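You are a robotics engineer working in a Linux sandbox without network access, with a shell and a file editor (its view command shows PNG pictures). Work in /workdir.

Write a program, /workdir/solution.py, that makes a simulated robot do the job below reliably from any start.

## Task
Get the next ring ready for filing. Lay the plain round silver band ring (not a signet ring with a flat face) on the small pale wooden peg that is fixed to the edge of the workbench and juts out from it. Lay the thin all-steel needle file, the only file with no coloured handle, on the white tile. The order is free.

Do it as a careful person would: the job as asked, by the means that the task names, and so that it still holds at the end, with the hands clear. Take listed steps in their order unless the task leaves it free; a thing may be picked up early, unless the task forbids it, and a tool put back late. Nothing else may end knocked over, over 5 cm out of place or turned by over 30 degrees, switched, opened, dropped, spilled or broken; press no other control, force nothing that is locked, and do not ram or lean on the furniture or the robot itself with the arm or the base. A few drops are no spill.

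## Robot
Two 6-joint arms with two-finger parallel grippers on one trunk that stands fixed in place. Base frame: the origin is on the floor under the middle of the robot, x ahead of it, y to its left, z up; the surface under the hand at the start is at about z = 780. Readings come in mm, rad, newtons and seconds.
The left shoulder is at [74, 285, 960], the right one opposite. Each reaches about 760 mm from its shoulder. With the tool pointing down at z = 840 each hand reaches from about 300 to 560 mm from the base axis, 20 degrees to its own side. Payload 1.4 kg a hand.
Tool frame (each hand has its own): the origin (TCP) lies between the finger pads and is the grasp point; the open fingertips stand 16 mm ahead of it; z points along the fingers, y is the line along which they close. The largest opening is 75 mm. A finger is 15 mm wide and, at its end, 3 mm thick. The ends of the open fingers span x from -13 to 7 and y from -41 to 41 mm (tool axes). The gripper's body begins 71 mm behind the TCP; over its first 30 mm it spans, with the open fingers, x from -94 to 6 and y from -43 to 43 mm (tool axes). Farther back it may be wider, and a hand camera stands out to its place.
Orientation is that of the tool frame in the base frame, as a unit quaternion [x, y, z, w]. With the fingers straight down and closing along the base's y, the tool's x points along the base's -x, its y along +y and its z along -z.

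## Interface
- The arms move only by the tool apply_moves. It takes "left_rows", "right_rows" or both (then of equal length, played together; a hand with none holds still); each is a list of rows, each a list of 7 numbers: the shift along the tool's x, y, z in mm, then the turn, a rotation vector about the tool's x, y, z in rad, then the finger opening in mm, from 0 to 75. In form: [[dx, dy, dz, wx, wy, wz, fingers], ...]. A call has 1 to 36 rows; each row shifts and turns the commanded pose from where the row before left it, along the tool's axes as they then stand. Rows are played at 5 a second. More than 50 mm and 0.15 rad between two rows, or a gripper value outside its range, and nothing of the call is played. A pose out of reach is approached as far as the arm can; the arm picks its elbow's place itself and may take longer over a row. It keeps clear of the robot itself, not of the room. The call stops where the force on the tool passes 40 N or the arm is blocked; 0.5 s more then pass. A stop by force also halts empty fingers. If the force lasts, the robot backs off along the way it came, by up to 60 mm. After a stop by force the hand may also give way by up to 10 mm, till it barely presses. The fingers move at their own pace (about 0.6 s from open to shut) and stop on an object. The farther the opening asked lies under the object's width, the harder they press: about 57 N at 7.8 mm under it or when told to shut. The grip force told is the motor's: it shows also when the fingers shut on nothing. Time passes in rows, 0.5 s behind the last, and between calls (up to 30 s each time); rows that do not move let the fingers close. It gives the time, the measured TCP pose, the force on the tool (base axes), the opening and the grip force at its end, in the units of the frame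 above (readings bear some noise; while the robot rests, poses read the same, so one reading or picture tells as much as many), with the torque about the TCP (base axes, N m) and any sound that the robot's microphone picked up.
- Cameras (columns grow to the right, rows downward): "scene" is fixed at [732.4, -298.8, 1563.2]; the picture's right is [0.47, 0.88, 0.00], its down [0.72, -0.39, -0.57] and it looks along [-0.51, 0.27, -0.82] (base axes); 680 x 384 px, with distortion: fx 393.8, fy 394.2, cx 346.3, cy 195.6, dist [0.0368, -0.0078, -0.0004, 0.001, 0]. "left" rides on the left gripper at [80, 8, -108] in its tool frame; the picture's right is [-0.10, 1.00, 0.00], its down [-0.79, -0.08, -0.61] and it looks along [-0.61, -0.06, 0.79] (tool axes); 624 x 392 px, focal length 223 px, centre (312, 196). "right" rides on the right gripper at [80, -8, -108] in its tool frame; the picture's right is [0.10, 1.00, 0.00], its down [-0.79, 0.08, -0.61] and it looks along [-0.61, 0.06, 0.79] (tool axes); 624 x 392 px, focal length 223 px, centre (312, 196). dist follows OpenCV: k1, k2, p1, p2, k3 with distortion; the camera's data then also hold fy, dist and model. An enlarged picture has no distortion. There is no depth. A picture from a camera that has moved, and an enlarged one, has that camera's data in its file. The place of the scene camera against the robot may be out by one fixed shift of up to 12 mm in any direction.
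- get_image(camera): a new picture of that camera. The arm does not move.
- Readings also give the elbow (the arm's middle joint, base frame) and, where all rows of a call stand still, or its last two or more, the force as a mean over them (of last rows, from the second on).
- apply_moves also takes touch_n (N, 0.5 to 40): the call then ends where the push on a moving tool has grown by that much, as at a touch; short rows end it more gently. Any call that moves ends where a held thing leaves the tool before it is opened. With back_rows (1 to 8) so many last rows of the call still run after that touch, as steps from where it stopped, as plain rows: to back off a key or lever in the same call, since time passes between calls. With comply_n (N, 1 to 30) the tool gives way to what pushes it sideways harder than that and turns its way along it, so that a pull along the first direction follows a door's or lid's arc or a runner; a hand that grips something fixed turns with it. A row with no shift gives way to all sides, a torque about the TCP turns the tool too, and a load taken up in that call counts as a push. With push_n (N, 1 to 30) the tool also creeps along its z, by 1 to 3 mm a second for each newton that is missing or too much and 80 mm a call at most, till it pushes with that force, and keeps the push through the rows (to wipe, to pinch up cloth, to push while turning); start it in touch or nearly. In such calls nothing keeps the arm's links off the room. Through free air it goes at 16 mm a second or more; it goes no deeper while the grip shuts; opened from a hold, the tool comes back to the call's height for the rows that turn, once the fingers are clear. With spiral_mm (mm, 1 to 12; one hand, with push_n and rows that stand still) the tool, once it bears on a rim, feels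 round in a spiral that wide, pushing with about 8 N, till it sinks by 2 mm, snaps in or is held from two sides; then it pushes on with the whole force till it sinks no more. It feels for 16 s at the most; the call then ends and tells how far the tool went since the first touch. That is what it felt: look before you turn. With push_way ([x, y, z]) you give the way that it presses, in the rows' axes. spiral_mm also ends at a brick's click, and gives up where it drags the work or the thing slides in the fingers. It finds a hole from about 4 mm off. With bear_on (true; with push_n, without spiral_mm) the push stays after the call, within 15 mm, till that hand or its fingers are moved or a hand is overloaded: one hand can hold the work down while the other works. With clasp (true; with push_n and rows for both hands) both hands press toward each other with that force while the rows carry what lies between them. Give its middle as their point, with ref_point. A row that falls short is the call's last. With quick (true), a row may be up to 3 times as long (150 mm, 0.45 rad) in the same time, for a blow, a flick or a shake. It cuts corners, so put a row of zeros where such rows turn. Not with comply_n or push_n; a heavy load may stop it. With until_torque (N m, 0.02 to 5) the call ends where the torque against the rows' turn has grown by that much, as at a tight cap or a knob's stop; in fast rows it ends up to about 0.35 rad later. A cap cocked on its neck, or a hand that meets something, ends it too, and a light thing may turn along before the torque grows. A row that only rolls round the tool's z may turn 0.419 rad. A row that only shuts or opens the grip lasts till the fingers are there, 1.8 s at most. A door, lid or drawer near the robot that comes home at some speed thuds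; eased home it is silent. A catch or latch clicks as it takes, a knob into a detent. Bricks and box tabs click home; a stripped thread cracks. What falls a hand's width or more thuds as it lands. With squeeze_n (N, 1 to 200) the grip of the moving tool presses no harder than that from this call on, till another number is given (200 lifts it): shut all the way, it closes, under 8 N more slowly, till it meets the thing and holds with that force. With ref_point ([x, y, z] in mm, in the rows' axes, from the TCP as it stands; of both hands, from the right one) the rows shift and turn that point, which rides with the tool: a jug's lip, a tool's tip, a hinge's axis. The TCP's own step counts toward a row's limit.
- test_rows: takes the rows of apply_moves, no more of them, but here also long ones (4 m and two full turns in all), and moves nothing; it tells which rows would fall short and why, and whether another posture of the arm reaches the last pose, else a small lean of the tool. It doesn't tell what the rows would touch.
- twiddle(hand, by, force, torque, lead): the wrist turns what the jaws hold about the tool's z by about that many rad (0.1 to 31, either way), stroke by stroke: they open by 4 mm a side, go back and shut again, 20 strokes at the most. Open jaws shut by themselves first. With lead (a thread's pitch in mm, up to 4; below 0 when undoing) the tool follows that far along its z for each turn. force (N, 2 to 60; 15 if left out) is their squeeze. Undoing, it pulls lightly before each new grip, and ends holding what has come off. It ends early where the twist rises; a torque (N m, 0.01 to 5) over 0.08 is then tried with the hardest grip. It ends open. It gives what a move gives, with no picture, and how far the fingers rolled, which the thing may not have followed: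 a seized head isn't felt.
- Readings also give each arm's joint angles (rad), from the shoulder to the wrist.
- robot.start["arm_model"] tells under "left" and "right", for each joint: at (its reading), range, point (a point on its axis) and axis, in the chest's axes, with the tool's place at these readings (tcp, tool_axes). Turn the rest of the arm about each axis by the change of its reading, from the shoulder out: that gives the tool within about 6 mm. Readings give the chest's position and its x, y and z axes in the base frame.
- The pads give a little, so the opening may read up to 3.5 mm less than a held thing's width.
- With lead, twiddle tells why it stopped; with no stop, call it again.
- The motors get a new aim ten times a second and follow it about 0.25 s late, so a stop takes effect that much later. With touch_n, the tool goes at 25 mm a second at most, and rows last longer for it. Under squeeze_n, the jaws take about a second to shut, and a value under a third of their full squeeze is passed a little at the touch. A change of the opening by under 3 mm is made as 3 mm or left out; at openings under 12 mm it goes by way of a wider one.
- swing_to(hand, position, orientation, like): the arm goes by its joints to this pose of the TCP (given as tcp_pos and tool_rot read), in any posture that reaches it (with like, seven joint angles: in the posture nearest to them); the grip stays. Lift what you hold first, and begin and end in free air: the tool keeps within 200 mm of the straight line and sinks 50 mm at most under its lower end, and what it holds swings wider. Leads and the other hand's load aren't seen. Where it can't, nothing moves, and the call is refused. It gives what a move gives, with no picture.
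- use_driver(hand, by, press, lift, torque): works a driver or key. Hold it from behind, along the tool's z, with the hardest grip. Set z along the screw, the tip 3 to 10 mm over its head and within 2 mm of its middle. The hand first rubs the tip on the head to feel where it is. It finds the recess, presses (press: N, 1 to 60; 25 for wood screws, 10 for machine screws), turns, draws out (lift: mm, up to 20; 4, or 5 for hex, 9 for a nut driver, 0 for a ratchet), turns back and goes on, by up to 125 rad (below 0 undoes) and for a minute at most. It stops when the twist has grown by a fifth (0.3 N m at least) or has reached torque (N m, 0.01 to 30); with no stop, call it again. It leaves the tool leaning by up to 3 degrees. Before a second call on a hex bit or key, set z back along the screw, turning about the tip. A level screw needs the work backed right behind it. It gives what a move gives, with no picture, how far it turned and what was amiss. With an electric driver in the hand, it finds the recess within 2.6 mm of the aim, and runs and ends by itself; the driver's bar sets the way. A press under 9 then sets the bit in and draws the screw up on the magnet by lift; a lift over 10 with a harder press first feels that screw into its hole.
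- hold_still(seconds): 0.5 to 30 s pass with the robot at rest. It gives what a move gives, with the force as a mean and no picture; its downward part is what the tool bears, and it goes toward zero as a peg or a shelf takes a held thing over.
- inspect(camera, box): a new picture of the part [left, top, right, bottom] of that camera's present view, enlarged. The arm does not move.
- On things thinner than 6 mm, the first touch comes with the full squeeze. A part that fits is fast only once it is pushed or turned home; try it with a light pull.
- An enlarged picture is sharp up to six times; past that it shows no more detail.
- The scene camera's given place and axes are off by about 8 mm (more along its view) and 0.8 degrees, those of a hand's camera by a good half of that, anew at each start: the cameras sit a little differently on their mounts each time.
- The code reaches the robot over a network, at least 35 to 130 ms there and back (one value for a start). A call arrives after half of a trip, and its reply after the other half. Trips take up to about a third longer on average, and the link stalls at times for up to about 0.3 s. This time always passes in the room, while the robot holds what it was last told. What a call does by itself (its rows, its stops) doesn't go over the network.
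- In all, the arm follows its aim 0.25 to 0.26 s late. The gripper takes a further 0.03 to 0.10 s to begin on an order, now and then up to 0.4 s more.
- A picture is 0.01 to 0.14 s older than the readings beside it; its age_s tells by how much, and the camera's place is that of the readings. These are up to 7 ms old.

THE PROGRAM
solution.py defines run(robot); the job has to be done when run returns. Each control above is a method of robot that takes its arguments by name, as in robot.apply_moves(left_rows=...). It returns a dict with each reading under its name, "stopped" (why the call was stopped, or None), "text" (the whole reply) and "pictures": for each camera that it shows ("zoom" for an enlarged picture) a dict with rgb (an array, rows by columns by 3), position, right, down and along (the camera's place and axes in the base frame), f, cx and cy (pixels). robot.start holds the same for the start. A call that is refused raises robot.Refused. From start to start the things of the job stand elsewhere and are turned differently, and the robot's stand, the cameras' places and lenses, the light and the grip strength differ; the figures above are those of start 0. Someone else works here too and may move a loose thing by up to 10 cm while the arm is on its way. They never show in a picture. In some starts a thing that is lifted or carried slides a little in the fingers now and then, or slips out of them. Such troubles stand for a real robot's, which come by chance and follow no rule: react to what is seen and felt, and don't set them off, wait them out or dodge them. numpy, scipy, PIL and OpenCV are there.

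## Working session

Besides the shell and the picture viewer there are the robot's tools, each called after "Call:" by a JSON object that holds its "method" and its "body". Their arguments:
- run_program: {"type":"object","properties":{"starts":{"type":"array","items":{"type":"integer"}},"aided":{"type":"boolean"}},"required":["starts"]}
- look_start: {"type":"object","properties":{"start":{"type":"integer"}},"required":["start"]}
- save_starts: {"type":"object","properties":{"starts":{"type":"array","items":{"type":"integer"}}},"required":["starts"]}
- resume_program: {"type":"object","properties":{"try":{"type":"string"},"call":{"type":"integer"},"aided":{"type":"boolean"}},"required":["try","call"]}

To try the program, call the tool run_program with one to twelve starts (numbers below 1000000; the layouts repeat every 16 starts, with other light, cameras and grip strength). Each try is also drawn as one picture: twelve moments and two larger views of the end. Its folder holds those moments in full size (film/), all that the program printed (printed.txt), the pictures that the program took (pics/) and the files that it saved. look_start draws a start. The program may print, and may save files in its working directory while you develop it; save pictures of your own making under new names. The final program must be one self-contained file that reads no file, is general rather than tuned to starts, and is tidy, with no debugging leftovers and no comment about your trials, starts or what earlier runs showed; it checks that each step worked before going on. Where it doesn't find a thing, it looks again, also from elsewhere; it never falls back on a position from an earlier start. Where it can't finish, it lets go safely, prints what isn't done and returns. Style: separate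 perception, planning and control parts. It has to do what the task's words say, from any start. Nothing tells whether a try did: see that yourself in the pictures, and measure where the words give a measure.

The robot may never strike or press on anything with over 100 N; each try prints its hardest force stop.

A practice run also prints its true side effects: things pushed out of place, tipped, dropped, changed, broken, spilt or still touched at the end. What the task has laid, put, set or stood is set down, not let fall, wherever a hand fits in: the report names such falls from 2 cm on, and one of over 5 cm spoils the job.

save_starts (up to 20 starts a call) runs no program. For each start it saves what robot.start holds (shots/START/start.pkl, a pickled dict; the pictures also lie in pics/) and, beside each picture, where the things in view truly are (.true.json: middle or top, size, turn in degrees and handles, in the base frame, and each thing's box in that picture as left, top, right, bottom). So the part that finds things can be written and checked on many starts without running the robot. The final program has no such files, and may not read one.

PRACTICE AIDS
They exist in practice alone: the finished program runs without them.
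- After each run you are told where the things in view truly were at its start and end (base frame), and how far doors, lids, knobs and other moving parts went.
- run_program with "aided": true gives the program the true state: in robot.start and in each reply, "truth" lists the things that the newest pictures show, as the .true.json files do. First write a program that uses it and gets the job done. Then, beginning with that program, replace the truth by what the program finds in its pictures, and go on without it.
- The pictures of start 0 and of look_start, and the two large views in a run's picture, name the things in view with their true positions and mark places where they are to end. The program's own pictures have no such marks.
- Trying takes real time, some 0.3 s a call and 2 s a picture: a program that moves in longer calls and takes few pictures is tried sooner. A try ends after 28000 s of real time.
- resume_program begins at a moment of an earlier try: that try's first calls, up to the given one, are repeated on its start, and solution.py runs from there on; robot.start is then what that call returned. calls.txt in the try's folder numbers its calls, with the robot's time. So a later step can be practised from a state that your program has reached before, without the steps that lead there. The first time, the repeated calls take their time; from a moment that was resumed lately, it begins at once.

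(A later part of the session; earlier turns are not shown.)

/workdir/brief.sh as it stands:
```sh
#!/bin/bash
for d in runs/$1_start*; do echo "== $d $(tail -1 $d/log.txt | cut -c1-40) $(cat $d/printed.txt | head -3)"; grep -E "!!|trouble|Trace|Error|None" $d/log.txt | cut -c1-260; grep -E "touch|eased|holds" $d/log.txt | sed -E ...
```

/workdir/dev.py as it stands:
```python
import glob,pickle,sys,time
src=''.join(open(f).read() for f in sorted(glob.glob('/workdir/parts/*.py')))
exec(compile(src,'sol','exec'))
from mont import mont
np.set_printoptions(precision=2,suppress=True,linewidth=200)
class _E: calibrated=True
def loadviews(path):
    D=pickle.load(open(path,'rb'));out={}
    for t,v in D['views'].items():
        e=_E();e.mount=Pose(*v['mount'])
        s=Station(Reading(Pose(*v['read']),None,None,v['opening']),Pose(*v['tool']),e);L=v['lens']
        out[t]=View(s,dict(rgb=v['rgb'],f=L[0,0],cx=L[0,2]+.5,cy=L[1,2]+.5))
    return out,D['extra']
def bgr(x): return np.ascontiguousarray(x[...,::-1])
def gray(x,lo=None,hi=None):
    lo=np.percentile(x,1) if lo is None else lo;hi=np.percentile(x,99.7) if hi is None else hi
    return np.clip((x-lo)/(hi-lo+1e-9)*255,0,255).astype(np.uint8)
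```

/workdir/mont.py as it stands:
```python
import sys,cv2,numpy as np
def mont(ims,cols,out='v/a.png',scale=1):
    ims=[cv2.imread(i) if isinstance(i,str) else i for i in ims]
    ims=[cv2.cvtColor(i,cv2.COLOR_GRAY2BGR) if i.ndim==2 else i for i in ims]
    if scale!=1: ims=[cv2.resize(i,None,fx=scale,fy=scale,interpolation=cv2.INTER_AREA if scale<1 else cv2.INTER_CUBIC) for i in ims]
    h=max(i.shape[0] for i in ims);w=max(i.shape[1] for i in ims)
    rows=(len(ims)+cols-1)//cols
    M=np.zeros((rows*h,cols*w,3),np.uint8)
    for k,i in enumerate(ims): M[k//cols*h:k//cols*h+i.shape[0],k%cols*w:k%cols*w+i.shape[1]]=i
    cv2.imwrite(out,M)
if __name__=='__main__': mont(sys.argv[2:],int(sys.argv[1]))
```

Call:
{"method": "run_program", "body": {"starts": [15,1,5,7,10,12]}}

```text
start 15: the program ran to its end; ended at 313 s after 237 calls; force stops 0; side effects: none; picture: runs/013_start15/film.png
truly, at the start (base frame, mm): plain band ring middle [279.0, -125.0, 785.0], turned -88.0 degrees; bench pin middle [198.0, -168.0, 786.0], turned -90.0 degrees; half-round needle file middle [245.0, -115.0, 782.0], turned 107.0 degrees; white tile top [575.0, -97.0, 786.0], turned -94.0 degrees; signet ring middle [283.0, -6.0, 791.0], turned -100.0 degrees; signet ring middle [299.0, -4.0, 790.0], turned 158.0 degrees; signet ring middle [254.0, 29.0, 792.0], turned -96.0 degrees; brass wire brush middle [241.0, -223.0, 798.0], turned -165.0 degrees; signet ring middle [268.0, -46.0, 788.0], turned 78.0 degrees; soldering brick middle [281.0, -364.0, 798.0], turned -90.0 degrees; signet ring middle [281.0, -58.0, 789.0], turned -126.0 degrees; tweezers arm middle [296.0, -251.0, 784.0], turned to 0.0 degrees (shut 0.0, open 4.0); steel tweezers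 middle [304.0, -247.0, 784.0], turned -1.0 degrees; signet ring middle [267.0, 72.0, 790.0], turned -92.0 degrees; paintbrush middle [357.0, -38.0, 784.0], turned -147.0 degrees; flat-nose pliers middle [350.0, -228.0, 784.0], turned 9.0 degrees
truly, at the end (base frame, mm): plain band ring middle [198.0, -168.0, 797.0], turned -170.0 degrees; bench pin middle [198.0, -168.0, 786.0], turned -90.0 degrees; half-round needle file middle [579.0, -97.0, 788.0], turned 10.0 degrees; white tile top [575.0, -97.0, 786.0], turned -94.0 degrees; tweezers arm middle [296.0, -251.0, 784.0], turned to 0.0 degrees (shut 0.0, open 4.0); steel tweezers middle [304.0, -247.0, 784.0], turned -1.0 degrees; flat-nose pliers middle [350.0, -228.0, 784.0], turned 9.0 degrees; flat-nose pliers handle middle [350.0, -217.0, 783.0], turned to 0.0 degrees (shut 0.0, open 28.0); brass wire brush middle [241.0, -223.0, 798.0], turned -165.0 degrees; crucible shard middle [302.0, -186.0, 782.0], turned -90.0 degrees; soldering brick middle [281.0, -364.0, 798.0], turned -90.0 degrees; rouge bar middle [370.0, 370.0, 791.0], turned -75.0 degrees; red bottle cap middle [323.0, -144.0, 786.0], turned -91.0 degrees; flat needle file middle [445.0, -238.0, 783.0], turned -86.0 degrees; round needle file middle [467.0, -246.0, 783.0], turned -89.0 degrees; square needle file middle [489.0, -254.0, 783.0], turned -92.0 degrees
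truly, parts that move: tweezers arm turns from 0 (shut) to 4 (open) degrees: 0 at the start, 0 to 0 on the way, 0 at the end; flat-nose pliers handle turns from 0 (shut) to 28 (open) degrees: 0 at the start, 0 to 0 on the way, 0 at the end; polisher switch turns from 13 (shut) to -13 (open) degrees: 13 at the start, 13 to 13 on the way, 13 at the end; polishing mop turns from 0 (shut) to 360 (open) degrees: -0 at the start, -0 to -0 on the way, -0 at the end; round-nose pliers handle turns from 0 (shut) to 28 (open) degrees: 0 at the start, 0 to 0 on the way, 0 at the end; catch drawer slides from 0 (shut) to 270 (open) mm: 0 at the start, 0 to 0 on the way, 0 at the end

start 1: the program ran to its end; ended at 264 s after 208 calls; force stops 0; side effects: none; picture: runs/013_start1/film.png
truly, at the start (base frame, mm): plain band ring middle [267.0, -139.0, 785.0], turned 9.0 degrees; bench pin middle [198.0, -168.0, 786.0], turned -90.0 degrees; half-round needle file middle [245.0, -115.0, 782.0], turned 107.0 degrees; white tile top [575.0, -97.0, 786.0], turned -94.0 degrees; signet ring middle [254.0, 29.0, 792.0], turned -96.0 degrees; signet ring middle [267.0, 72.0, 790.0], turned -92.0 degrees; signet ring middle [283.0, -6.0, 791.0], turned -100.0 degrees; signet ring middle [299.0, -4.0, 790.0], turned 158.0 degrees; signet ring middle [268.0, -46.0, 788.0], turned 78.0 degrees; signet ring middle [281.0, -58.0, 789.0], turned -126.0 degrees; paintbrush middle [357.0, -38.0, 784.0], turned -147.0 degrees; brass wire brush middle [241.0, -224.0, 798.0], turned -165.0 degrees; tweezers arm middle [296.0, -251.0, 784.0], turned to 0.0 degrees (shut 0.0, open 4.0); steel tweezers middle [304.0, -247.0, 784.0], turned -1.0 degrees; soldering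 brick middle [281.0, -364.0, 798.0], turned -90.0 degrees; flat-nose pliers middle [350.0, -228.0, 784.0], turned 9.0 degrees
truly, at the end (base frame, mm): plain band ring middle [197.0, -168.0, 797.0], turned 8.0 degrees; bench pin middle [198.0, -168.0, 786.0], turned -90.0 degrees; half-round needle file middle [579.0, -94.0, 788.0], turned 10.0 degrees; white tile top [575.0, -97.0, 786.0], turned -94.0 degrees; flat-nose pliers middle [350.0, -228.0, 784.0], turned 9.0 degrees; tweezers arm middle [296.0, -251.0, 784.0], turned to 0.0 degrees (shut 0.0, open 4.0); steel tweezers middle [304.0, -247.0, 784.0], turned -1.0 degrees; flat-nose pliers handle middle [350.0, -217.0, 783.0], turned to 0.0 degrees (shut 0.0, open 28.0); brass wire brush middle [241.0, -224.0, 798.0], turned -165.0 degrees; crucible shard middle [302.0, -186.0, 782.0], turned -90.0 degrees; soldering brick middle [281.0, -364.0, 798.0], turned -90.0 degrees; rouge bar middle [370.0, 370.0, 791.0], turned -75.0 degrees; red bottle cap middle [320.0, -145.0, 786.0], turned -90.0 degrees; flat needle file middle [445.0, -238.0, 783.0], turned -86.0 degrees; round needle file middle [467.0, -246.0, 783.0], turned -89.0 degrees; square needle file middle [489.0, -254.0, 783.0], turned -92.0 degrees
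truly, parts that move: tweezers arm turns from 0 (shut) to 4 (open) degrees: 0 at the start, 0 to 0 on the way, 0 at the end; polishing mop turns from 0 (shut) to 360 (open) degrees: -0 at the start, -0 to -0 on the way, -0 at the end; polisher switch turns from 13 (shut) to -13 (open) degrees: 13 at the start, 13 to 13 on the way, 13 at the end; flat-nose pliers handle turns from 0 (shut) to 28 (open) degrees: 0 at the start, 0 to 0 on the way, 0 at the end; round-nose pliers handle turns from 0 (shut) to 28 (open) degrees: 0 at the start, 0 to 0 on the way, 0 at the end; catch drawer slides from 0 (shut) to 270 (open) mm: 0 at the start, 0 to 0 on the way, 0 at the end

start 5: the program ran to its end; ended at 389 s after 411 calls; force stops 0; side effects: none; picture: runs/013_start5/film.png
truly, at the start (base frame, mm): plain band ring middle [211.0, -145.0, 785.0], turned 49.0 degrees; bench pin middle [198.0, -168.0, 786.0], turned -90.0 degrees; half-round needle file middle [245.0, -115.0, 782.0], turned 107.0 degrees; white tile top [575.0, -97.0, 786.0], turned -94.0 degrees; signet ring middle [254.0, 29.0, 792.0], turned -96.0 degrees; signet ring middle [283.0, -6.0, 791.0], turned -100.0 degrees; signet ring middle [299.0, -4.0, 790.0], turned 158.0 degrees; signet ring middle [267.0, 72.0, 790.0], turned -92.0 degrees; signet ring middle [268.0, -46.0, 788.0], turned 78.0 degrees; signet ring middle [281.0, -58.0, 789.0], turned -126.0 degrees; paintbrush middle [357.0, -38.0, 784.0], turned -147.0 degrees; brass wire brush middle [241.0, -223.0, 798.0], turned -165.0 degrees; tweezers arm middle [296.0, -251.0, 784.0], turned to 0.0 degrees (shut 0.0, open 4.0); steel tweezers middle [304.0, -247.0, 784.0], turned -1.0 degrees; flat-nose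 pliers middle [350.0, -228.0, 784.0], turned 9.0 degrees; flat-nose pliers handle middle [350.0, -217.0, 783.0], turned to 0.0 degrees (shut 0.0, open 28.0)
truly, at the end (base frame, mm): plain band ring middle [198.0, -167.0, 797.0], turned 30.0 degrees; bench pin middle [198.0, -168.0, 786.0], turned -90.0 degrees; half-round needle file middle [576.0, -94.0, 788.0], turned 10.0 degrees; white tile top [575.0, -97.0, 786.0], turned -94.0 degrees; tweezers arm middle [296.0, -251.0, 784.0], turned to 0.0 degrees (shut 0.0, open 4.0); steel tweezers middle [304.0, -247.0, 784.0], turned -1.0 degrees; flat-nose pliers middle [350.0, -228.0, 784.0], turned 9.0 degrees; flat-nose pliers handle middle [350.0, -217.0, 783.0], turned to 0.0 degrees (shut 0.0, open 28.0); brass wire brush middle [241.0, -223.0, 798.0], turned -165.0 degrees; crucible shard middle [302.0, -186.0, 782.0], turned -90.0 degrees; soldering brick middle [281.0, -364.0, 798.0], turned -90.0 degrees; rouge bar middle [370.0, 370.0, 791.0], turned -75.0 degrees; red bottle cap middle [319.0, -144.0, 786.0], turned -90.0 degrees; flat needle file middle [445.0, -238.0, 783.0], turned -86.0 degrees; round needle file middle [467.0, -246.0, 783.0], turned -89.0 degrees; polishing mop middle [520.0, 283.0, 888.0], turned to -0.0 degrees (shut 0.0, open 360.0)
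truly, parts that move: tweezers arm turns from 0 (shut) to 4 (open) degrees: 0 at the start, 0 to 0 on the way, 0 at the end; flat-nose pliers handle turns from 0 (shut) to 28 (open) degrees: 0 at the start, 0 to 0 on the way, 0 at the end; polisher switch turns from 13 (shut) to -13 (open) degrees: 13 at the start, 13 to 13 on the way, 13 at the end; polishing mop turns from 0 (shut) to 360 (open) degrees: -0 at the start, -0 to -0 on the way, -0 at the end; round-nose pliers handle turns from 0 (shut) to 28 (open) degrees: 0 at the start, 0 to 0 on the way, 0 at the end; catch drawer slides from 0 (shut) to 270 (open) mm: 0 at the start, 0 to 0 on the way, 0 at the end

start 7: the program ran to its end; ended at 254 s after 203 calls; force stops 1, the hardest at 40 N; side effects: none; picture: runs/013_start7/film.png
truly, at the start (base frame, mm): plain band ring middle [249.0, -173.0, 785.0], turned 170.0 degrees; bench pin middle [198.0, -168.0, 786.0], turned -90.0 degrees; half-round needle file middle [245.0, -115.0, 782.0], turned 107.0 degrees; white tile top [575.0, -97.0, 786.0], turned -94.0 degrees; signet ring middle [283.0, -6.0, 791.0], turned -100.0 degrees; signet ring middle [254.0, 29.0, 792.0], turned -96.0 degrees; signet ring middle [299.0, -4.0, 790.0], turned 158.0 degrees; signet ring middle [268.0, -46.0, 788.0], turned 78.0 degrees; signet ring middle [267.0, 72.0, 790.0], turned -92.0 degrees; signet ring middle [281.0, -58.0, 789.0], turned -126.0 degrees; paintbrush middle [357.0, -38.0, 784.0], turned -147.0 degrees; red bottle cap middle [320.0, -145.0, 786.0], turned -90.0 degrees; brass wire brush middle [241.0, -223.0, 798.0], turned -165.0 degrees; soldering brick middle [281.0, -364.0, 798.0], turned -90.0 degrees; tweezers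 arm middle [296.0, -251.0, 784.0], turned to 0.0 degrees (shut 0.0, open 4.0); steel tweezers middle [304.0, -247.0, 784.0], turned -1.0 degrees
truly, at the end (base frame, mm): plain band ring middle [198.0, -168.0, 797.0], turned -179.0 degrees; bench pin middle [198.0, -168.0, 786.0], turned -90.0 degrees; half-round needle file middle [580.0, -95.0, 788.0], turned 10.0 degrees; white tile top [575.0, -97.0, 786.0], turned -94.0 degrees; flat-nose pliers middle [350.0, -228.0, 784.0], turned 9.0 degrees; tweezers arm middle [296.0, -251.0, 784.0], turned to 0.0 degrees (shut 0.0, open 4.0); steel tweezers middle [304.0, -247.0, 784.0], turned -1.0 degrees; flat-nose pliers handle middle [350.0, -217.0, 783.0], turned to 0.0 degrees (shut 0.0, open 28.0); brass wire brush middle [241.0, -223.0, 798.0], turned -165.0 degrees; crucible shard middle [302.0, -186.0, 782.0], turned -90.0 degrees; soldering brick middle [281.0, -364.0, 798.0], turned -90.0 degrees; rouge bar middle [370.0, 370.0, 791.0], turned -75.0 degrees; red bottle cap middle [320.0, -145.0, 786.0], turned -90.0 degrees; flat needle file middle [445.0, -238.0, 783.0], turned -86.0 degrees; round needle file middle [467.0, -246.0, 783.0], turned -89.0 degrees; square needle file middle [489.0, -254.0, 783.0], turned -92.0 degrees
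truly, parts that move: tweezers arm turns from 0 (shut) to 4 (open) degrees: 0 at the start, 0 to 0 on the way, 0 at the end; polishing mop turns from 0 (shut) to 360 (open) degrees: -0 at the start, -0 to -0 on the way, -0 at the end; polisher switch turns from 13 (shut) to -13 (open) degrees: 13 at the start, 13 to 13 on the way, 13 at the end; flat-nose pliers handle turns from 0 (shut) to 28 (open) degrees: 0 at the start, 0 to 0 on the way, 0 at the end; round-nose pliers handle turns from 0 (shut) to 28 (open) degrees: 0 at the start, 0 to 0 on the way, 0 at the end; catch drawer slides from 0 (shut) to 270 (open) mm: 0 at the start, 0 to 0 on the way, 0 at the end

start 10: the program ran to its end; ended at 284 s after 226 calls; force stops 0; side effects: none; picture: runs/013_start10/film.png
truly, at the start (base frame, mm): plain band ring middle [243.0, -166.0, 785.0], turned 62.0 degrees; bench pin middle [198.0, -168.0, 786.0], turned -90.0 degrees; half-round needle file middle [245.0, -115.0, 782.0], turned 107.0 degrees; white tile top [575.0, -97.0, 786.0], turned -94.0 degrees; signet ring middle [254.0, 29.0, 792.0], turned -96.0 degrees; signet ring middle [267.0, 72.0, 790.0], turned -92.0 degrees; signet ring middle [283.0, -6.0, 791.0], turned -100.0 degrees; signet ring middle [299.0, -4.0, 790.0], turned 158.0 degrees; signet ring middle [268.0, -46.0, 788.0], turned 78.0 degrees; signet ring middle [281.0, -58.0, 789.0], turned -126.0 degrees; paintbrush middle [357.0, -38.0, 784.0], turned -147.0 degrees; soldering brick middle [281.0, -364.0, 798.0], turned -90.0 degrees; tweezers arm middle [296.0, -251.0, 784.0], turned to 0.0 degrees (shut 0.0, open 4.0); steel tweezers middle [304.0, -247.0, 784.0], turned -1.0 degrees; flat-nose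 pliers middle [350.0, -228.0, 784.0], turned 9.0 degrees; flat-nose pliers handle middle [350.0, -217.0, 783.0], turned to 0.0 degrees (shut 0.0, open 28.0)
truly, at the end (base frame, mm): plain band ring middle [198.0, -169.0, 797.0], turned 63.0 degrees; bench pin middle [198.0, -168.0, 786.0], turned -90.0 degrees; half-round needle file middle [582.0, -93.0, 788.0], turned 10.0 degrees; white tile top [575.0, -97.0, 786.0], turned -94.0 degrees; tweezers arm middle [296.0, -251.0, 784.0], turned to 0.0 degrees (shut 0.0, open 4.0); steel tweezers middle [304.0, -247.0, 784.0], turned -1.0 degrees; flat-nose pliers middle [350.0, -228.0, 784.0], turned 9.0 degrees; flat-nose pliers handle middle [350.0, -217.0, 783.0], turned to 0.0 degrees (shut 0.0, open 28.0); brass wire brush middle [241.0, -224.0, 798.0], turned -165.0 degrees; crucible shard middle [302.0, -186.0, 782.0], turned -90.0 degrees; soldering brick middle [281.0, -364.0, 798.0], turned -90.0 degrees; rouge bar middle [370.0, 370.0, 791.0], turned -75.0 degrees; red bottle cap middle [320.0, -144.0, 786.0], turned -90.0 degrees; flat needle file middle [445.0, -238.0, 783.0], turned -86.0 degrees; round needle file middle [467.0, -246.0, 783.0], turned -89.0 degrees; square needle file middle [489.0, -254.0, 783.0], turned -92.0 degrees
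truly, parts that move: tweezers arm turns from 0 (shut) to 4 (open) degrees: 0 at the start, 0 to 0 on the way, 0 at the end; flat-nose pliers handle turns from 0 (shut) to 28 (open) degrees: 0 at the start, 0 to 0 on the way, 0 at the end; polishing mop turns from 0 (shut) to 360 (open) degrees: -0 at the start, -0 to -0 on the way, -0 at the end; polisher switch turns from 13 (shut) to -13 (open) degrees: 13 at the start, 13 to 13 on the way, 13 at the end; round-nose pliers handle turns from 0 (shut) to 28 (open) degrees: 0 at the start, 0 to 0 on the way, 0 at the end; catch drawer slides from 0 (shut) to 270 (open) mm: 0 at the start, 0 to 0 on the way, 0 at the end

start 12: the program ran to its end; ended at 373 s after 281 calls; force stops 0; side effects: none; picture: runs/013_start12/film.png
truly, at the start (base frame, mm): plain band ring middle [224.0, -153.0, 785.0], turned 3.0 degrees; bench pin middle [198.0, -168.0, 786.0], turned -90.0 degrees; half-round needle file middle [245.0, -115.0, 782.0], turned 107.0 degrees; white tile top [575.0, -97.0, 786.0], turned -94.0 degrees; signet ring middle [283.0, -6.0, 791.0], turned -100.0 degrees; signet ring middle [299.0, -4.0, 790.0], turned 158.0 degrees; signet ring middle [268.0, -46.0, 788.0], turned 78.0 degrees; signet ring middle [254.0, 29.0, 792.0], turned -96.0 degrees; signet ring middle [281.0, -58.0, 789.0], turned -126.0 degrees; soldering brick middle [281.0, -364.0, 798.0], turned -90.0 degrees; signet ring middle [267.0, 72.0, 790.0], turned -92.0 degrees; paintbrush middle [357.0, -38.0, 784.0], turned -147.0 degrees; round-nose pliers handle middle [464.0, -411.0, 783.0], turned to 0.0 degrees (shut 0.0, open 28.0); round-nose pliers middle [470.0, -423.0, 784.0], turned 6.0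 degrees; steel bench block middle [365.0, -530.0, 790.0], turned -82.0 degrees; red bottle cap middle [320.0, -145.0, 786.0], turned -90.0 degrees
truly, at the end (base frame, mm): plain band ring middle [199.0, -167.0, 797.0], turned 3.0 degrees; bench pin middle [198.0, -168.0, 786.0], turned -90.0 degrees; half-round needle file middle [441.0, -112.0, 781.0], turned 10.0 degrees; white tile top [575.0, -97.0, 786.0], turned -94.0 degrees; tweezers arm middle [296.0, -251.0, 784.0], turned to 0.0 degrees (shut 0.0, open 4.0); steel tweezers middle [304.0, -247.0, 784.0], turned -1.0 degrees; flat-nose pliers middle [350.0, -228.0, 784.0], turned 9.0 degrees; flat-nose pliers handle middle [350.0, -217.0, 783.0], turned to 0.0 degrees (shut 0.0, open 28.0); brass wire brush middle [241.0, -224.0, 798.0], turned -165.0 degrees; crucible shard middle [302.0, -186.0, 782.0], turned -90.0 degrees; soldering brick middle [281.0, -364.0, 798.0], turned -90.0 degrees; rouge bar middle [370.0, 370.0, 791.0], turned -75.0 degrees; red bottle cap middle [320.0, -145.0, 786.0], turned -90.0 degrees; flat needle file middle [445.0, -238.0, 783.0], turned -86.0 degrees; round needle file middle [467.0, -246.0, 783.0], turned -89.0 degrees; polisher switch middle [456.0, 385.0, 809.0], turned to 13.0 degrees (shut 13.0, open -13.0)
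truly, parts that move: round-nose pliers handle turns from 0 (shut) to 28 (open) degrees: 0 at the start, 0 to 0 on the way, 0 at the end; polisher switch turns from 13 (shut) to -13 (open) degrees: 13 at the start, 13 to 13 on the way, 13 at the end; polishing mop turns from 0 (shut) to 360 (open) degrees: -0 at the start, -0 to -0 on the way, -0 at the end; tweezers arm turns from 0 (shut) to 4 (open) degrees: 0 at the start, 0 to 0 on the way, 0 at the end; flat-nose pliers handle turns from 0 (shut) to 28 (open) degrees: 0 at the start, 0 to 0 on the way, 0 at the end; catch drawer slides from 0 (shut) to 270 (open) mm: 0 at the start, 0 to 0 on the way, 0 at the end
Not done: laying the all-steel file on the white tile; every attempt failed.
```

```bash
cd /workdir; ./brief.sh 013; echo; cut -c1-230 runs/013_start12/log.txt | sed -n '20,120p'
```

```text
== runs/013_start1 [264 c208 v74] cpu 56.904 
[158 c128 v45] !! chaos drop file [ 296.  -120.5  841.3]
[158 c128 v45] trouble dropped 0.0
[172 c141 v51] file None
holds [(20, -25, 33, (0.5)), (20, -25, 42, (0.3))] touch [ 0.5 -0.5  0.3] 20.2 [-1.5 -0.3 -6.2] holds [((105.0), 22, 20, (0.0)), (10, 22, 18, (3.2))] -11.999 touch [-1.1 -0.5  1.1] [-3.6 -1.3 -7.6] holds [((73.0), 22, 14, (1.3)), (10, 22, 18, (3.2))] -11.999 touch [-0.2 -0.3  1.2] [-2.9 -0.8 -7.2] touch [-0.6  0.1  0.2] 2.8 [ -3

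== runs/013_start10 [284 c226 v90] cpu 75.664 
[126 c107 v45] trouble it has been moved 19.9
[142 c121 v51] file None
[193 c155 v61] !! chaos drop file [342.3 -96.6 843.4]
[193 c155 v61] trouble dropped 0.0
[206 c168 v67] file None
holds [(20, -25, 33, (0.7)), (20, -25, 42, (0.1))] touch [ 0.  -0.1 -0. ] 20.4 [ 0.7  0.6 -6.6] holds [((106.5), 22, 20, (0.0)), (10, 22, 18, (3.2))] -11.999 holds [((107.5), 22, 20, (0.0)), (10, 22, 18, (3.2))] -12.000 touch [-0.8 -0.7 -1.6] [ 0.8 -1.1 -6.4] holds [((41.5), 22, 20, (0.7)), (10, 22, 18, (3.2))] -32.000 touch [ 1

== runs/013_start12 [373 c281 v119] cpu 98.619 Not done: laying the all-steel file on the white tile; every attempt failed.
[154 c121 v45] !! chaos drop file [ 426.6 -106.8  845.5]
[154 c121 v45] trouble dropped 0.0
[167 c134 v51] file None
[190 c149 v59] trouble it has been moved 15.0
[214 c167 v67] trouble it has been moved 13.6
[238 c185 v75] trouble it has been moved 15.0
[263 c203 v83] trouble it has been moved 15.0
[288 c221 v91] trouble it has been moved 15.0
[314 c239 v99] trouble it has been moved 15.0
[339 c257 v107] trouble it has been moved 15.0
holds [(20, -25, 33, (1.2)), (20, -25, 42, (0.3))] touch [-0.5 -0.6 -0.2] 20.1 [-1.7 -0.7 -7.1] holds [((106.0), 22, 20, (0.0)), (10, 22, 18, (3.2))] -12.0 touch [ 0.2 -0.3 -0.7] [-0.4 -1.2 -8.4] holds [((96.5), 22, 14, (7.4)), (10, 22, 18, (3.2))] 10.000 holds [((96.5), 22, 14, (4.9)), (10, 22, 18, (3.2))] 19.999 holds [((97.0)

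== runs/013_start15 [313 c237 v88] cpu 62.594 
[72 c54 v25] trouble it has been moved 33.3
[88 c68 v31] ring None
[202 c157 v59] !! chaos drop file [ 306.7 -122.6  841.7]
[202 c157 v59] trouble dropped 0.0
[217 c170 v65] file None
holds [(80, -25, 33, 0.0), (20, -25, 42, (0.3))] holds [(100, -25, 26, (15.8)), (20, -25, 42, (0.3))] touch [ 0.1 -0.2 -0.4] 20.0 [ 0.2  0.4 -7. ] holds [((106.5), 22, 20, (0.0)), (10, 22, 18, (3.2))] -11.999 touch [-0.5 -0.4  0.1] [-1.5 -1.3 -7.2] holds [((69.5), 30, 14, (5.4)), (10, 30, 18, (3.2))] 10.000 touch [ 0.1 -0.4  0. 

== runs/013_start5 [389 c411 v114] cpu 85.850 
[84 c84 v27] trouble something is in the fingers' way 33.1
[110 c127 v37] trouble something is in the fingers' way 26.2
[142 c175 v47] trouble something is in the fingers' way 26.2
[175 c221 v57] trouble something is in the fingers' way 33.1
[287 c335 v85] !! chaos drop file [ 323.9 -114.1  844.2]
[287 c335 v85] trouble dropped 0.0
[302 c348 v91] file None
holds [(40, -25, 33, (23.2)), (20, -25, 42, (0.5))] holds [(20, -25, 26, (31.2)), (20, -25, 42, (0.4))] holds [(-50, -25, 26, (37.3)), (20, -25, 42, (0.5))] holds [(0, -25, 33, (42.8)), (20, -25, 42, (0.5))] holds [(40, -25, 33, (23.2)), (20, -25, 42, (0.4))] touch [ 0.4 -0.2 -0.4] 20.1 [ 0.3 -1.  -7. ] holds [((106.0), 22, 20, 

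== runs/013_start7 [254 c203 v74] cpu 55.586 
[148 c122 v45] !! chaos drop file [ 279.1 -122.2  828.8]
[148 c122 v45] trouble dropped 0.0
[163 c136 v51] file None
[197 c160 v61] !! stopped in row 4 (right hand): the force on the tool passed its limit at 40 N (the readings are from after the stop); the commanded pose is now the measured one ['stops so far: 1, the hardest at 40 N', 'stopped in row 4 (right hand): the forc
holds [(10, -25, 33, (2.8)), (20, -25, 42, (0.1))] touch [ 0.6 -0.5  0.2] 20.2 [ 1.  -2.3 -7.1] holds [((106.5), 22, 20, (0.0)), (10, 22, 18, (3.2))] -11.999 touch [-0.   0.5  0.1] [-0.8 -1.3 -7.3] holds [((70.5), 22, 20, (0.0)), (10, 22, 18, (3.2))] -11.999 touch [1.1 0.8 0.1] [ 0.6  1.5 -7.2] touch [-0.5  0.1 -0.5] 2.3 [ 0.4 -


[118 c100 v41] holds [((106.0), 22, 20, (0.0)), (10, 22, 18, (3.2))] -12.0
[124 c103 v43] sight file File(place=([ 244.3, -114.1]), yaw=(105.5), base=0.0, score=0.373) [-0.1  0.4]
[129 c105 v43] settled 14 [0.6 0.1 1. ] [-1.8  0.3 -2.1]
[129 c107 v45] sight file File(place=([ 244.4, -114.5]), yaw=(105.5), base=0.0, score=0.378) [0. 0.]
[134 c110 v45] settled 5 [0.9 0.1 1. ] [-0.3 -0.9 -1.8]
[141 c115 v45] touch [ 0.2 -0.3 -0.7] [-0.4 -1.2 -8.4]
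[143 c116 v45] grip 2.0 [-0.1 -0.7 -0.7]
[154 c121 v45] !! chaos drop file [ 426.6 -106.8  845.5]
[154 c121 v45] trouble dropped 0.0
[167 c134 v51] measured File(place=([428.4, -95.2]), yaw=(96.0), base=0.0, score=0.000)
[167 c134 v51] measured File(place=([427. , -94.2]), yaw=(108.0), base=8.0, score=0.002)
[167 c134 v51] file None
[167 c134 v51] file guesses [(([ 466.3, -253.6]), (273.5), 0.24), (([ 374.8, -213.7]), (266.5), 0.17), (([381.4, 102.9]), (86.0), 0.16), (([531.1, -86.7]), (77.5), 0.05)]
[184 c144 v57] measured File(place=([ 466. , -254.5]), yaw=(274.0), base=0.0, score=0.176)
[184 c144 v57] measured File(place=([ 464.4, -253.9]), yaw=(276.5), base=4.0, score=0.278)
[184 c144 v57] file File(place=([ 464.4, -253.9]), yaw=(276.5), base=4.0, score=0.278)
[184 c146 v57] holds [((96.5), 22, 14, (7.4)), (10, 22, 18, (3.2))] 10.000
[190 c149 v59] sight file File(place=([ 444.3, -160.7]), yaw=(272.5), base=4.0, score=0.0) [-20.1  93.2]
[190 c149 v59] trouble it has been moved 15.0
[207 c162 v65] measured File(place=([ 465.8, -251.4]), yaw=(274.0), base=0.0, score=0.157)
[207 c162 v65] measured File(place=([ 464.3, -253.1]), yaw=(276.5), base=4.0, score=0.273)
[207 c162 v65] file File(place=([ 464.3, -253.1]), yaw=(276.5), base=4.0, score=0.273)
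[207 c164 v65] holds [((96.5), 22, 14, (4.9)), (10, 22, 18, (3.2))] 19.999
[214 c167 v67] sight file File(place=([ 444.2, -159.9]), yaw=(272.5), base=4.0, score=0.0) [-20.1  93.2]
[214 c167 v67] trouble it has been moved 13.6
[231 c180 v73] measured File(place=([ 465.9, -253. ]), yaw=(274.0), base=0.0, score=0.165)
[231 c180 v73] measured File(place=([ 464.2, -249.5]), yaw=(277.0), base=4.0, score=0.270)
[231 c180 v73] file File(place=([ 464.2, -249.5]), yaw=(277.0), base=4.0, score=0.270)
[231 c182 v73] holds [((97.0), 22, 14, (5.4)), (10, 22, 18, (3.2))] 19.999
[238 c185 v75] sight file File(place=([ 443.3, -156.4]), yaw=(273.0), base=4.0, score=0.0) [-20.9  93. ]
[238 c185 v75] trouble it has been moved 15.0
[256 c198 v81] measured File(place=([ 465.9, -250.5]), yaw=(274.0), base=0.0, score=0.174)
[256 c198 v81] measured File(place=([ 464.2, -249.1]), yaw=(277.0), base=4.0, score=0.266)
[256 c198 v81] file File(place=([ 464.2, -249.1]), yaw=(277.0), base=4.0, score=0.266)
[256 c200 v81] holds [((97.0), 22, 14, (6.4)), (10, 22, 18, (3.2))] 19.999
[263 c203 v83] sight file File(place=([ 443.3, -156. ]), yaw=(273.0), base=4.0, score=0.0) [-20.9  93. ]
[263 c203 v83] trouble it has been moved 15.0
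[281 c216 v89] measured File(place=([ 465.9, -251.3]), yaw=(274.0), base=0.0, score=0.171)
[281 c216 v89] measured File(place=([ 464.2, -249.1]), yaw=(277.0), base=4.0, score=0.260)
[281 c216 v89] file File(place=([ 464.2, -249.1]), yaw=(277.0), base=4.0, score=0.260)
[281 c218 v89] holds [((97.0), 22, 14, (7.3)), (10, 22, 18, (3.2))] 19.999
[288 c221 v91] sight file File(place=([ 443.3, -156. ]), yaw=(273.0), base=4.0, score=0.0) [-20.9  93. ]
[288 c221 v91] trouble it has been moved 15.0
[306 c234 v97] measured File(place=([ 466. , -251.7]), yaw=(274.0), base=0.0, score=0.169)
[306 c234 v97] measured File(place=([ 464.4, -254.3]), yaw=(276.5), base=4.0, score=0.263)
[306 c234 v97] file File(place=([ 464.4, -254.3]), yaw=(276.5), base=4.0, score=0.263)
[306 c236 v97] holds [((96.5), 22, 14, (10.2)), (10, 22, 18, (3.2))] 10.000
[314 c239 v99] sight file File(place=([ 444.3, -161.1]), yaw=(272.5), base=4.0, score=0.0) [-20.1  93.2]
[314 c239 v99] trouble it has been moved 15.0
[332 c252 v105] measured File(place=([ 466.2, -252.5]), yaw=(274.5), base=0.0, score=0.169)
[332 c252 v105] measured File(place=([ 464.3, -250.3]), yaw=(277.0), base=4.0, score=0.270)
[332 c252 v105] file File(place=([ 464.3, -250.3]), yaw=(277.0), base=4.0, score=0.270)
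[332 c254 v105] holds [((97.0), 22, 14, (5.0)), (10, 22, 18, (3.2))] 19.999
[339 c257 v107] sight file File(place=([ 443.4, -157.2]), yaw=(273.0), base=4.0, score=0.0) [-20.9  93. ]
[339 c257 v107] trouble it has been moved 15.0
[357 c270 v113] measured File(place=([ 466. , -252.1]), yaw=(274.0), base=0.0, score=0.170)
[357 c270 v113] measured File(place=([ 464.2, -249.5]), yaw=(277.0), base=4.0, score=0.280)
[357 c270 v113] file File(place=([ 464.2, -249.5]), yaw=(277.0), base=4.0, score=0.280)
[369 c280 v119] measured Ring(place=([ 198. , -166.8]), base=(10.0), score=0.377)
[369 c280 v119] ring Ring(place=([ 198. , -166.8]), base=(10.0), score=0.377)
[373 c281 v119] cpu 98.619
```

```bash
cd /workdir; python3 -c "
from dev import *
V,E=loadviews('runs/013_start12/views.pkl')
mont([bgr(V[k].rgb) for k in (45,47,49,46,48,50,52,54,56)],3)
"
```

```text
(no output)
```

View /workdir/v/a.png

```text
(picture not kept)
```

```bash
cd /workdir; cut -c1-200 runs/013_start5/log.txt | sed -n '4,48p'; cut -c1-200 runs/013_start7/log.txt | sed -n '30,48p'; cat cases.py t33.py
```

```text
[57 c39 v17] pin [ 188. -160.] 12.0 0.548 (([ 195.3, -164.6]), 11.0, 709.057)
[65 c49 v23] measured Ring(place=([ 207.2, -141.2]), base=(-2.0), score=0.373)
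[65 c49 v23] ring Ring(place=([ 207.2, -141.2]), base=(-2.0), score=0.373)
[65 c71 v23] holds [(40, -25, 33, (23.2)), (20, -25, 42, (0.5))]
[70 c74 v25] sight ring Ring(place=([ 207. , -141.5]), base=0.0, score=0.389) [-0.2 -0.2]
[78 c79 v25] settled 13 [-0.9 -0.8  0.1] [ 1.1  0.9 -2.2]
[78 c81 v27] sight ring Ring(place=([ 206.8, -141.5]), base=0.0, score=0.387) [-0.2  0. ]
[84 c84 v27] settled 0 [-0.9 -2.  -5.1] [ -2.2  -3.7 -16.2]
[84 c84 v27] trouble something is in the fingers' way 33.1
[97 c98 v33] measured Ring(place=([ 207.2, -141. ]), base=(-2.0), score=0.376)
[97 c98 v33] ring Ring(place=([ 207.2, -141. ]), base=(-2.0), score=0.376)
[97 c118 v33] holds [(20, -25, 26, (31.2)), (20, -25, 42, (0.4))]
[102 c121 v35] sight ring Ring(place=([ 207.2, -141.2]), base=0.0, score=0.388) [ 0.  -0.2]
[106 c123 v35] settled 13 [0.6 0.4 0.1] [-1.8  2.  -2.9]
[106 c125 v37] sight ring Ring(place=([ 207.2, -141. ]), base=0.0, score=0.385) [0.  0.2]
[110 c127 v37] settled 0 [ 0.9  0.2 -7.4] [  0.4   3.  -16.8]
[110 c127 v37] trouble something is in the fingers' way 26.2
[123 c141 v43] measured Ring(place=([ 207.2, -141. ]), base=(-2.0), score=0.377)
[123 c141 v43] ring Ring(place=([ 207.2, -141. ]), base=(-2.0), score=0.377)
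[123 c163 v43] holds [(-50, -25, 26, (37.3)), (20, -25, 42, (0.5))]
[130 c166 v45] sight ring Ring(place=([ 207.2, -140.5]), base=0.0, score=0.302) [0.  0.5]
[138 c171 v45] settled 13 [ 0.8 -0.   0.4] [1.2 0.7 0.4]
[138 c173 v47] sight ring Ring(place=([ 206.8, -140.5]), base=0.0, score=0.310) [-0.5  0. ]
[142 c175 v47] settled 0 [-1.5 -2.3 -8.3] [ -0.7  -2.8 -14.6]
[142 c175 v47] trouble something is in the fingers' way 26.2
[157 c189 v53] measured Ring(place=([ 207.2, -141. ]), base=(-2.0), score=0.370)
[157 c189 v53] ring Ring(place=([ 207.2, -141. ]), base=(-2.0), score=0.370)
[157 c209 v53] holds [(0, -25, 33, (42.8)), (20, -25, 42, (0.5))]
[162 c212 v55] sight ring Ring(place=([ 207.2, -141. ]), base=0.0, score=0.390) [0. 0.]
[171 c217 v55] settled 13 [-0.3 -0.8  0.8] [-0.5  0.6 -0.4]
[171 c219 v57] sight ring Ring(place=([ 207., -141.]), base=0.0, score=0.384) [-0.2  0. ]
[175 c221 v57] settled 0 [ 0.4 -1.6 -9.3] [  0.1  -1.2 -18. ]
[175 c221 v57] trouble something is in the fingers' way 33.1
[188 c235 v63] measured Ring(place=([ 207.2, -141. ]), base=(-2.0), score=0.377)
[188 c235 v63] ring Ring(place=([ 207.2, -141. ]), base=(-2.0), score=0.377)
[188 c258 v63] holds [(40, -25, 33, (23.2)), (20, -25, 42, (0.4))]
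[194 c261 v65] sight ring Ring(place=([ 207. , -141.5]), base=0.0, score=0.390) [-0.2 -0.5]
[202 c266 v65] settled 13 [0.9 1.3 1.3] [1.2 1.8 1.3]
[202 c268 v67] sight ring Ring(place=([ 206.8, -141.5]), base=0.0, score=0.384) [-0.2  0. ]
[210 c273 v67] settled 0 [-1.4 -1.9  0.2] [-5.3 -7.  -2.7]
[212 c274 v67] grip 20.1 [1.  0.6 0.1]
[212 c275 v67] carry [([ 208.8, -139.6,  817.6]), ([ 208.8, -139.6,  817.6]), ([ 213.8, -151.6,  817.6]), ([ 218.9, -163.7,  817.6]), ([ 197.9, -163.7,  817.6])]
[216 c279 v69] sight ring Ring(place=([ 192. , -169.5]), base=(21.151), score=0.230) [-2.5 -2.5]
[231 c289 v69] touch [ 0.4 -0.2 -0.4] 20.1 [ 0.3 -1.  -7. ]
[244 c302 v75] measured Ring(place=([ 194.6, -162.6]), base=(10.0), score=0.370)
[163 c136 v51] measured File(place=([ 313.9, -214.7]), yaw=(96.5), base=4.0, score=0.0)
[163 c136 v51] file None
[163 c136 v51] file guesses [(([ 289.9, -105.1]), (70.5), 0.35), (([ 313.9, -239.3]), (196.0), 0.17), (([371.4, 155.9]), (267.5), 0.16), (([ 337. , -172.7]), (-1.5), 0.0)]
[179 c146 v57] measured File(place=([ 289.7, -104.6]), yaw=(70.5), base=0.0, score=0.361)
[179 c146 v57] file File(place=([ 289.7, -104.6]), yaw=(70.5), base=0.0, score=0.361)
[179 c148 v57] holds [((70.5), 22, 20, (0.0)), (10, 22, 18, (3.2))] -11.999
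[184 c151 v59] sight file File(place=([291.1, -98.3]), yaw=(70.5), base=0.0, score=0.332) [1.4 6.3]
[187 c152 v59] settled 14 [-0.8 -0.6 -0.4] [-2.6  0.1 -4.1]
[187 c154 v61] sight file File(place=([291. , -97.1]), yaw=(71.0), base=0.0, score=0.252) [1.3 7.6]
[190 c155 v61] settled 5 [0.  0.1 0.6] [-2.4  0.1 -3.4]
[195 c159 v61] touch [1.1 0.8 0.1] [ 0.6  1.5 -7.2]
[197 c160 v61] !! stopped in row 4 (right hand): the force on the tool passed its limit at 40 N (the readings are from after the stop); the commanded pose is now the measured one ['stops so far: 1, th
[197 c160 v61] grip 2.3 [-2.1 -1.  -0.6]
[197 c161 v61] carry [([ 285.7, -117.2,  828.8]), ([ 285.7, -117.2,  828.8]), ([ 424.3, -105.5,  828.8]), ([562.9, -93.8, 828.8]), ([562.9, -93.8, 828.8])]
[204 c164 v62] tile seen (([572.4, -94.7]), 5173.499) 2.3
[225 c178 v62] touch [-0.5  0.1 -0.5] 2.3 [ 0.4 -0.8 -7.1]
[227 c179 v62] eased [-0.2  0.5 -2. ]
[239 c192 v68] tile [577.7 -90.7] 6331.999
[239 c192 v68] measured File(place=([578.4, -92.2]), yaw=(11.5), base=6.0, score=0.447)
from dev import *
import re,os
def file_cases():
    """(name, views, File truth)"""
    out=[]
    for s in range(1,7):
        V,ex=loadviews(f'runs/009_start{s}/views.pkl')
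        lines=open(f'runs/009_start{s}/log.txt').read().split('\n')
        last=None
        for l in lines:
            m=re.search(r'v(\d+)\] (measured|sight file) File\(place=\(\[ *([-\d.]+) *, *([-\d.]+) *\]\), yaw=\(([-\d.]+)\), base=0.0, score=([\d.]+)',l)
            if not m: continue
            k=int(m.group(1));f=File(np.array([float(m.group(3)),float(m.group(4))]),float(m.group(5)),0.,float(m.group(6)))
            if k>70: break
            if m.group(2)=='measured':
                if f.score>0.3:
                    if last is None: out.append((f's{s} sweep',[V[i] for i in range(11)],f))
                    last=f;out.append((f's{s} close{k}',[V[k-5],V[k-3],V[k-1]],f))
            elif f.score>0: out.append((f's{s} sight{k}',[V[k-1]],last))
        if s==6:
            t=File(np.array([577.,-92.]),9.,6.)
            out.append(('s6 tile',[V[47],V[49],V[51]],t))
            for k in (47,49,51): out.append((f's6 tile{k}',[V[k]],t))
    V,ex=loadviews('runs/008_start0/views.pkl')
    out.append(('s0 tile',[V[48],V[50],V[52]],File(np.array([581.,-93.]),-10.,6.)))
    return out
from cases import *
C=file_cases();out={}
def top(name,views):
    r=find_files(views,(400,-170),330,0.,4)
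    print(name,[(np.round(x.place).tolist(),round(float(x.yaw)),round(x.score,2)) for x in r])
for name,views,f in C:
    if 'sweep' in name:
        if name[1] in '126': top(name,views)
    else: out.setdefault(re.sub(r'\d+|s\d ','',name),[]).append(round(measure_file(views,f,15,6).score,2))
for k,v in out.items(): print(k,min(v),max(v))
del C
V,ex=loadviews('runs/011_start19/views.pkl')
f=File(np.array([387.2,-79.2]),35.5,0.)
print([round(measure_file(views,f).score,2) for views in ([V[114],V[116],V[118]],[V[120]],[V[128]])])
top('moved',[V[45],V[47],V[49]]);top('slipped',[V[107],V[109],V[111]]);top('far',[V[k] for k in range(63,74)])
```

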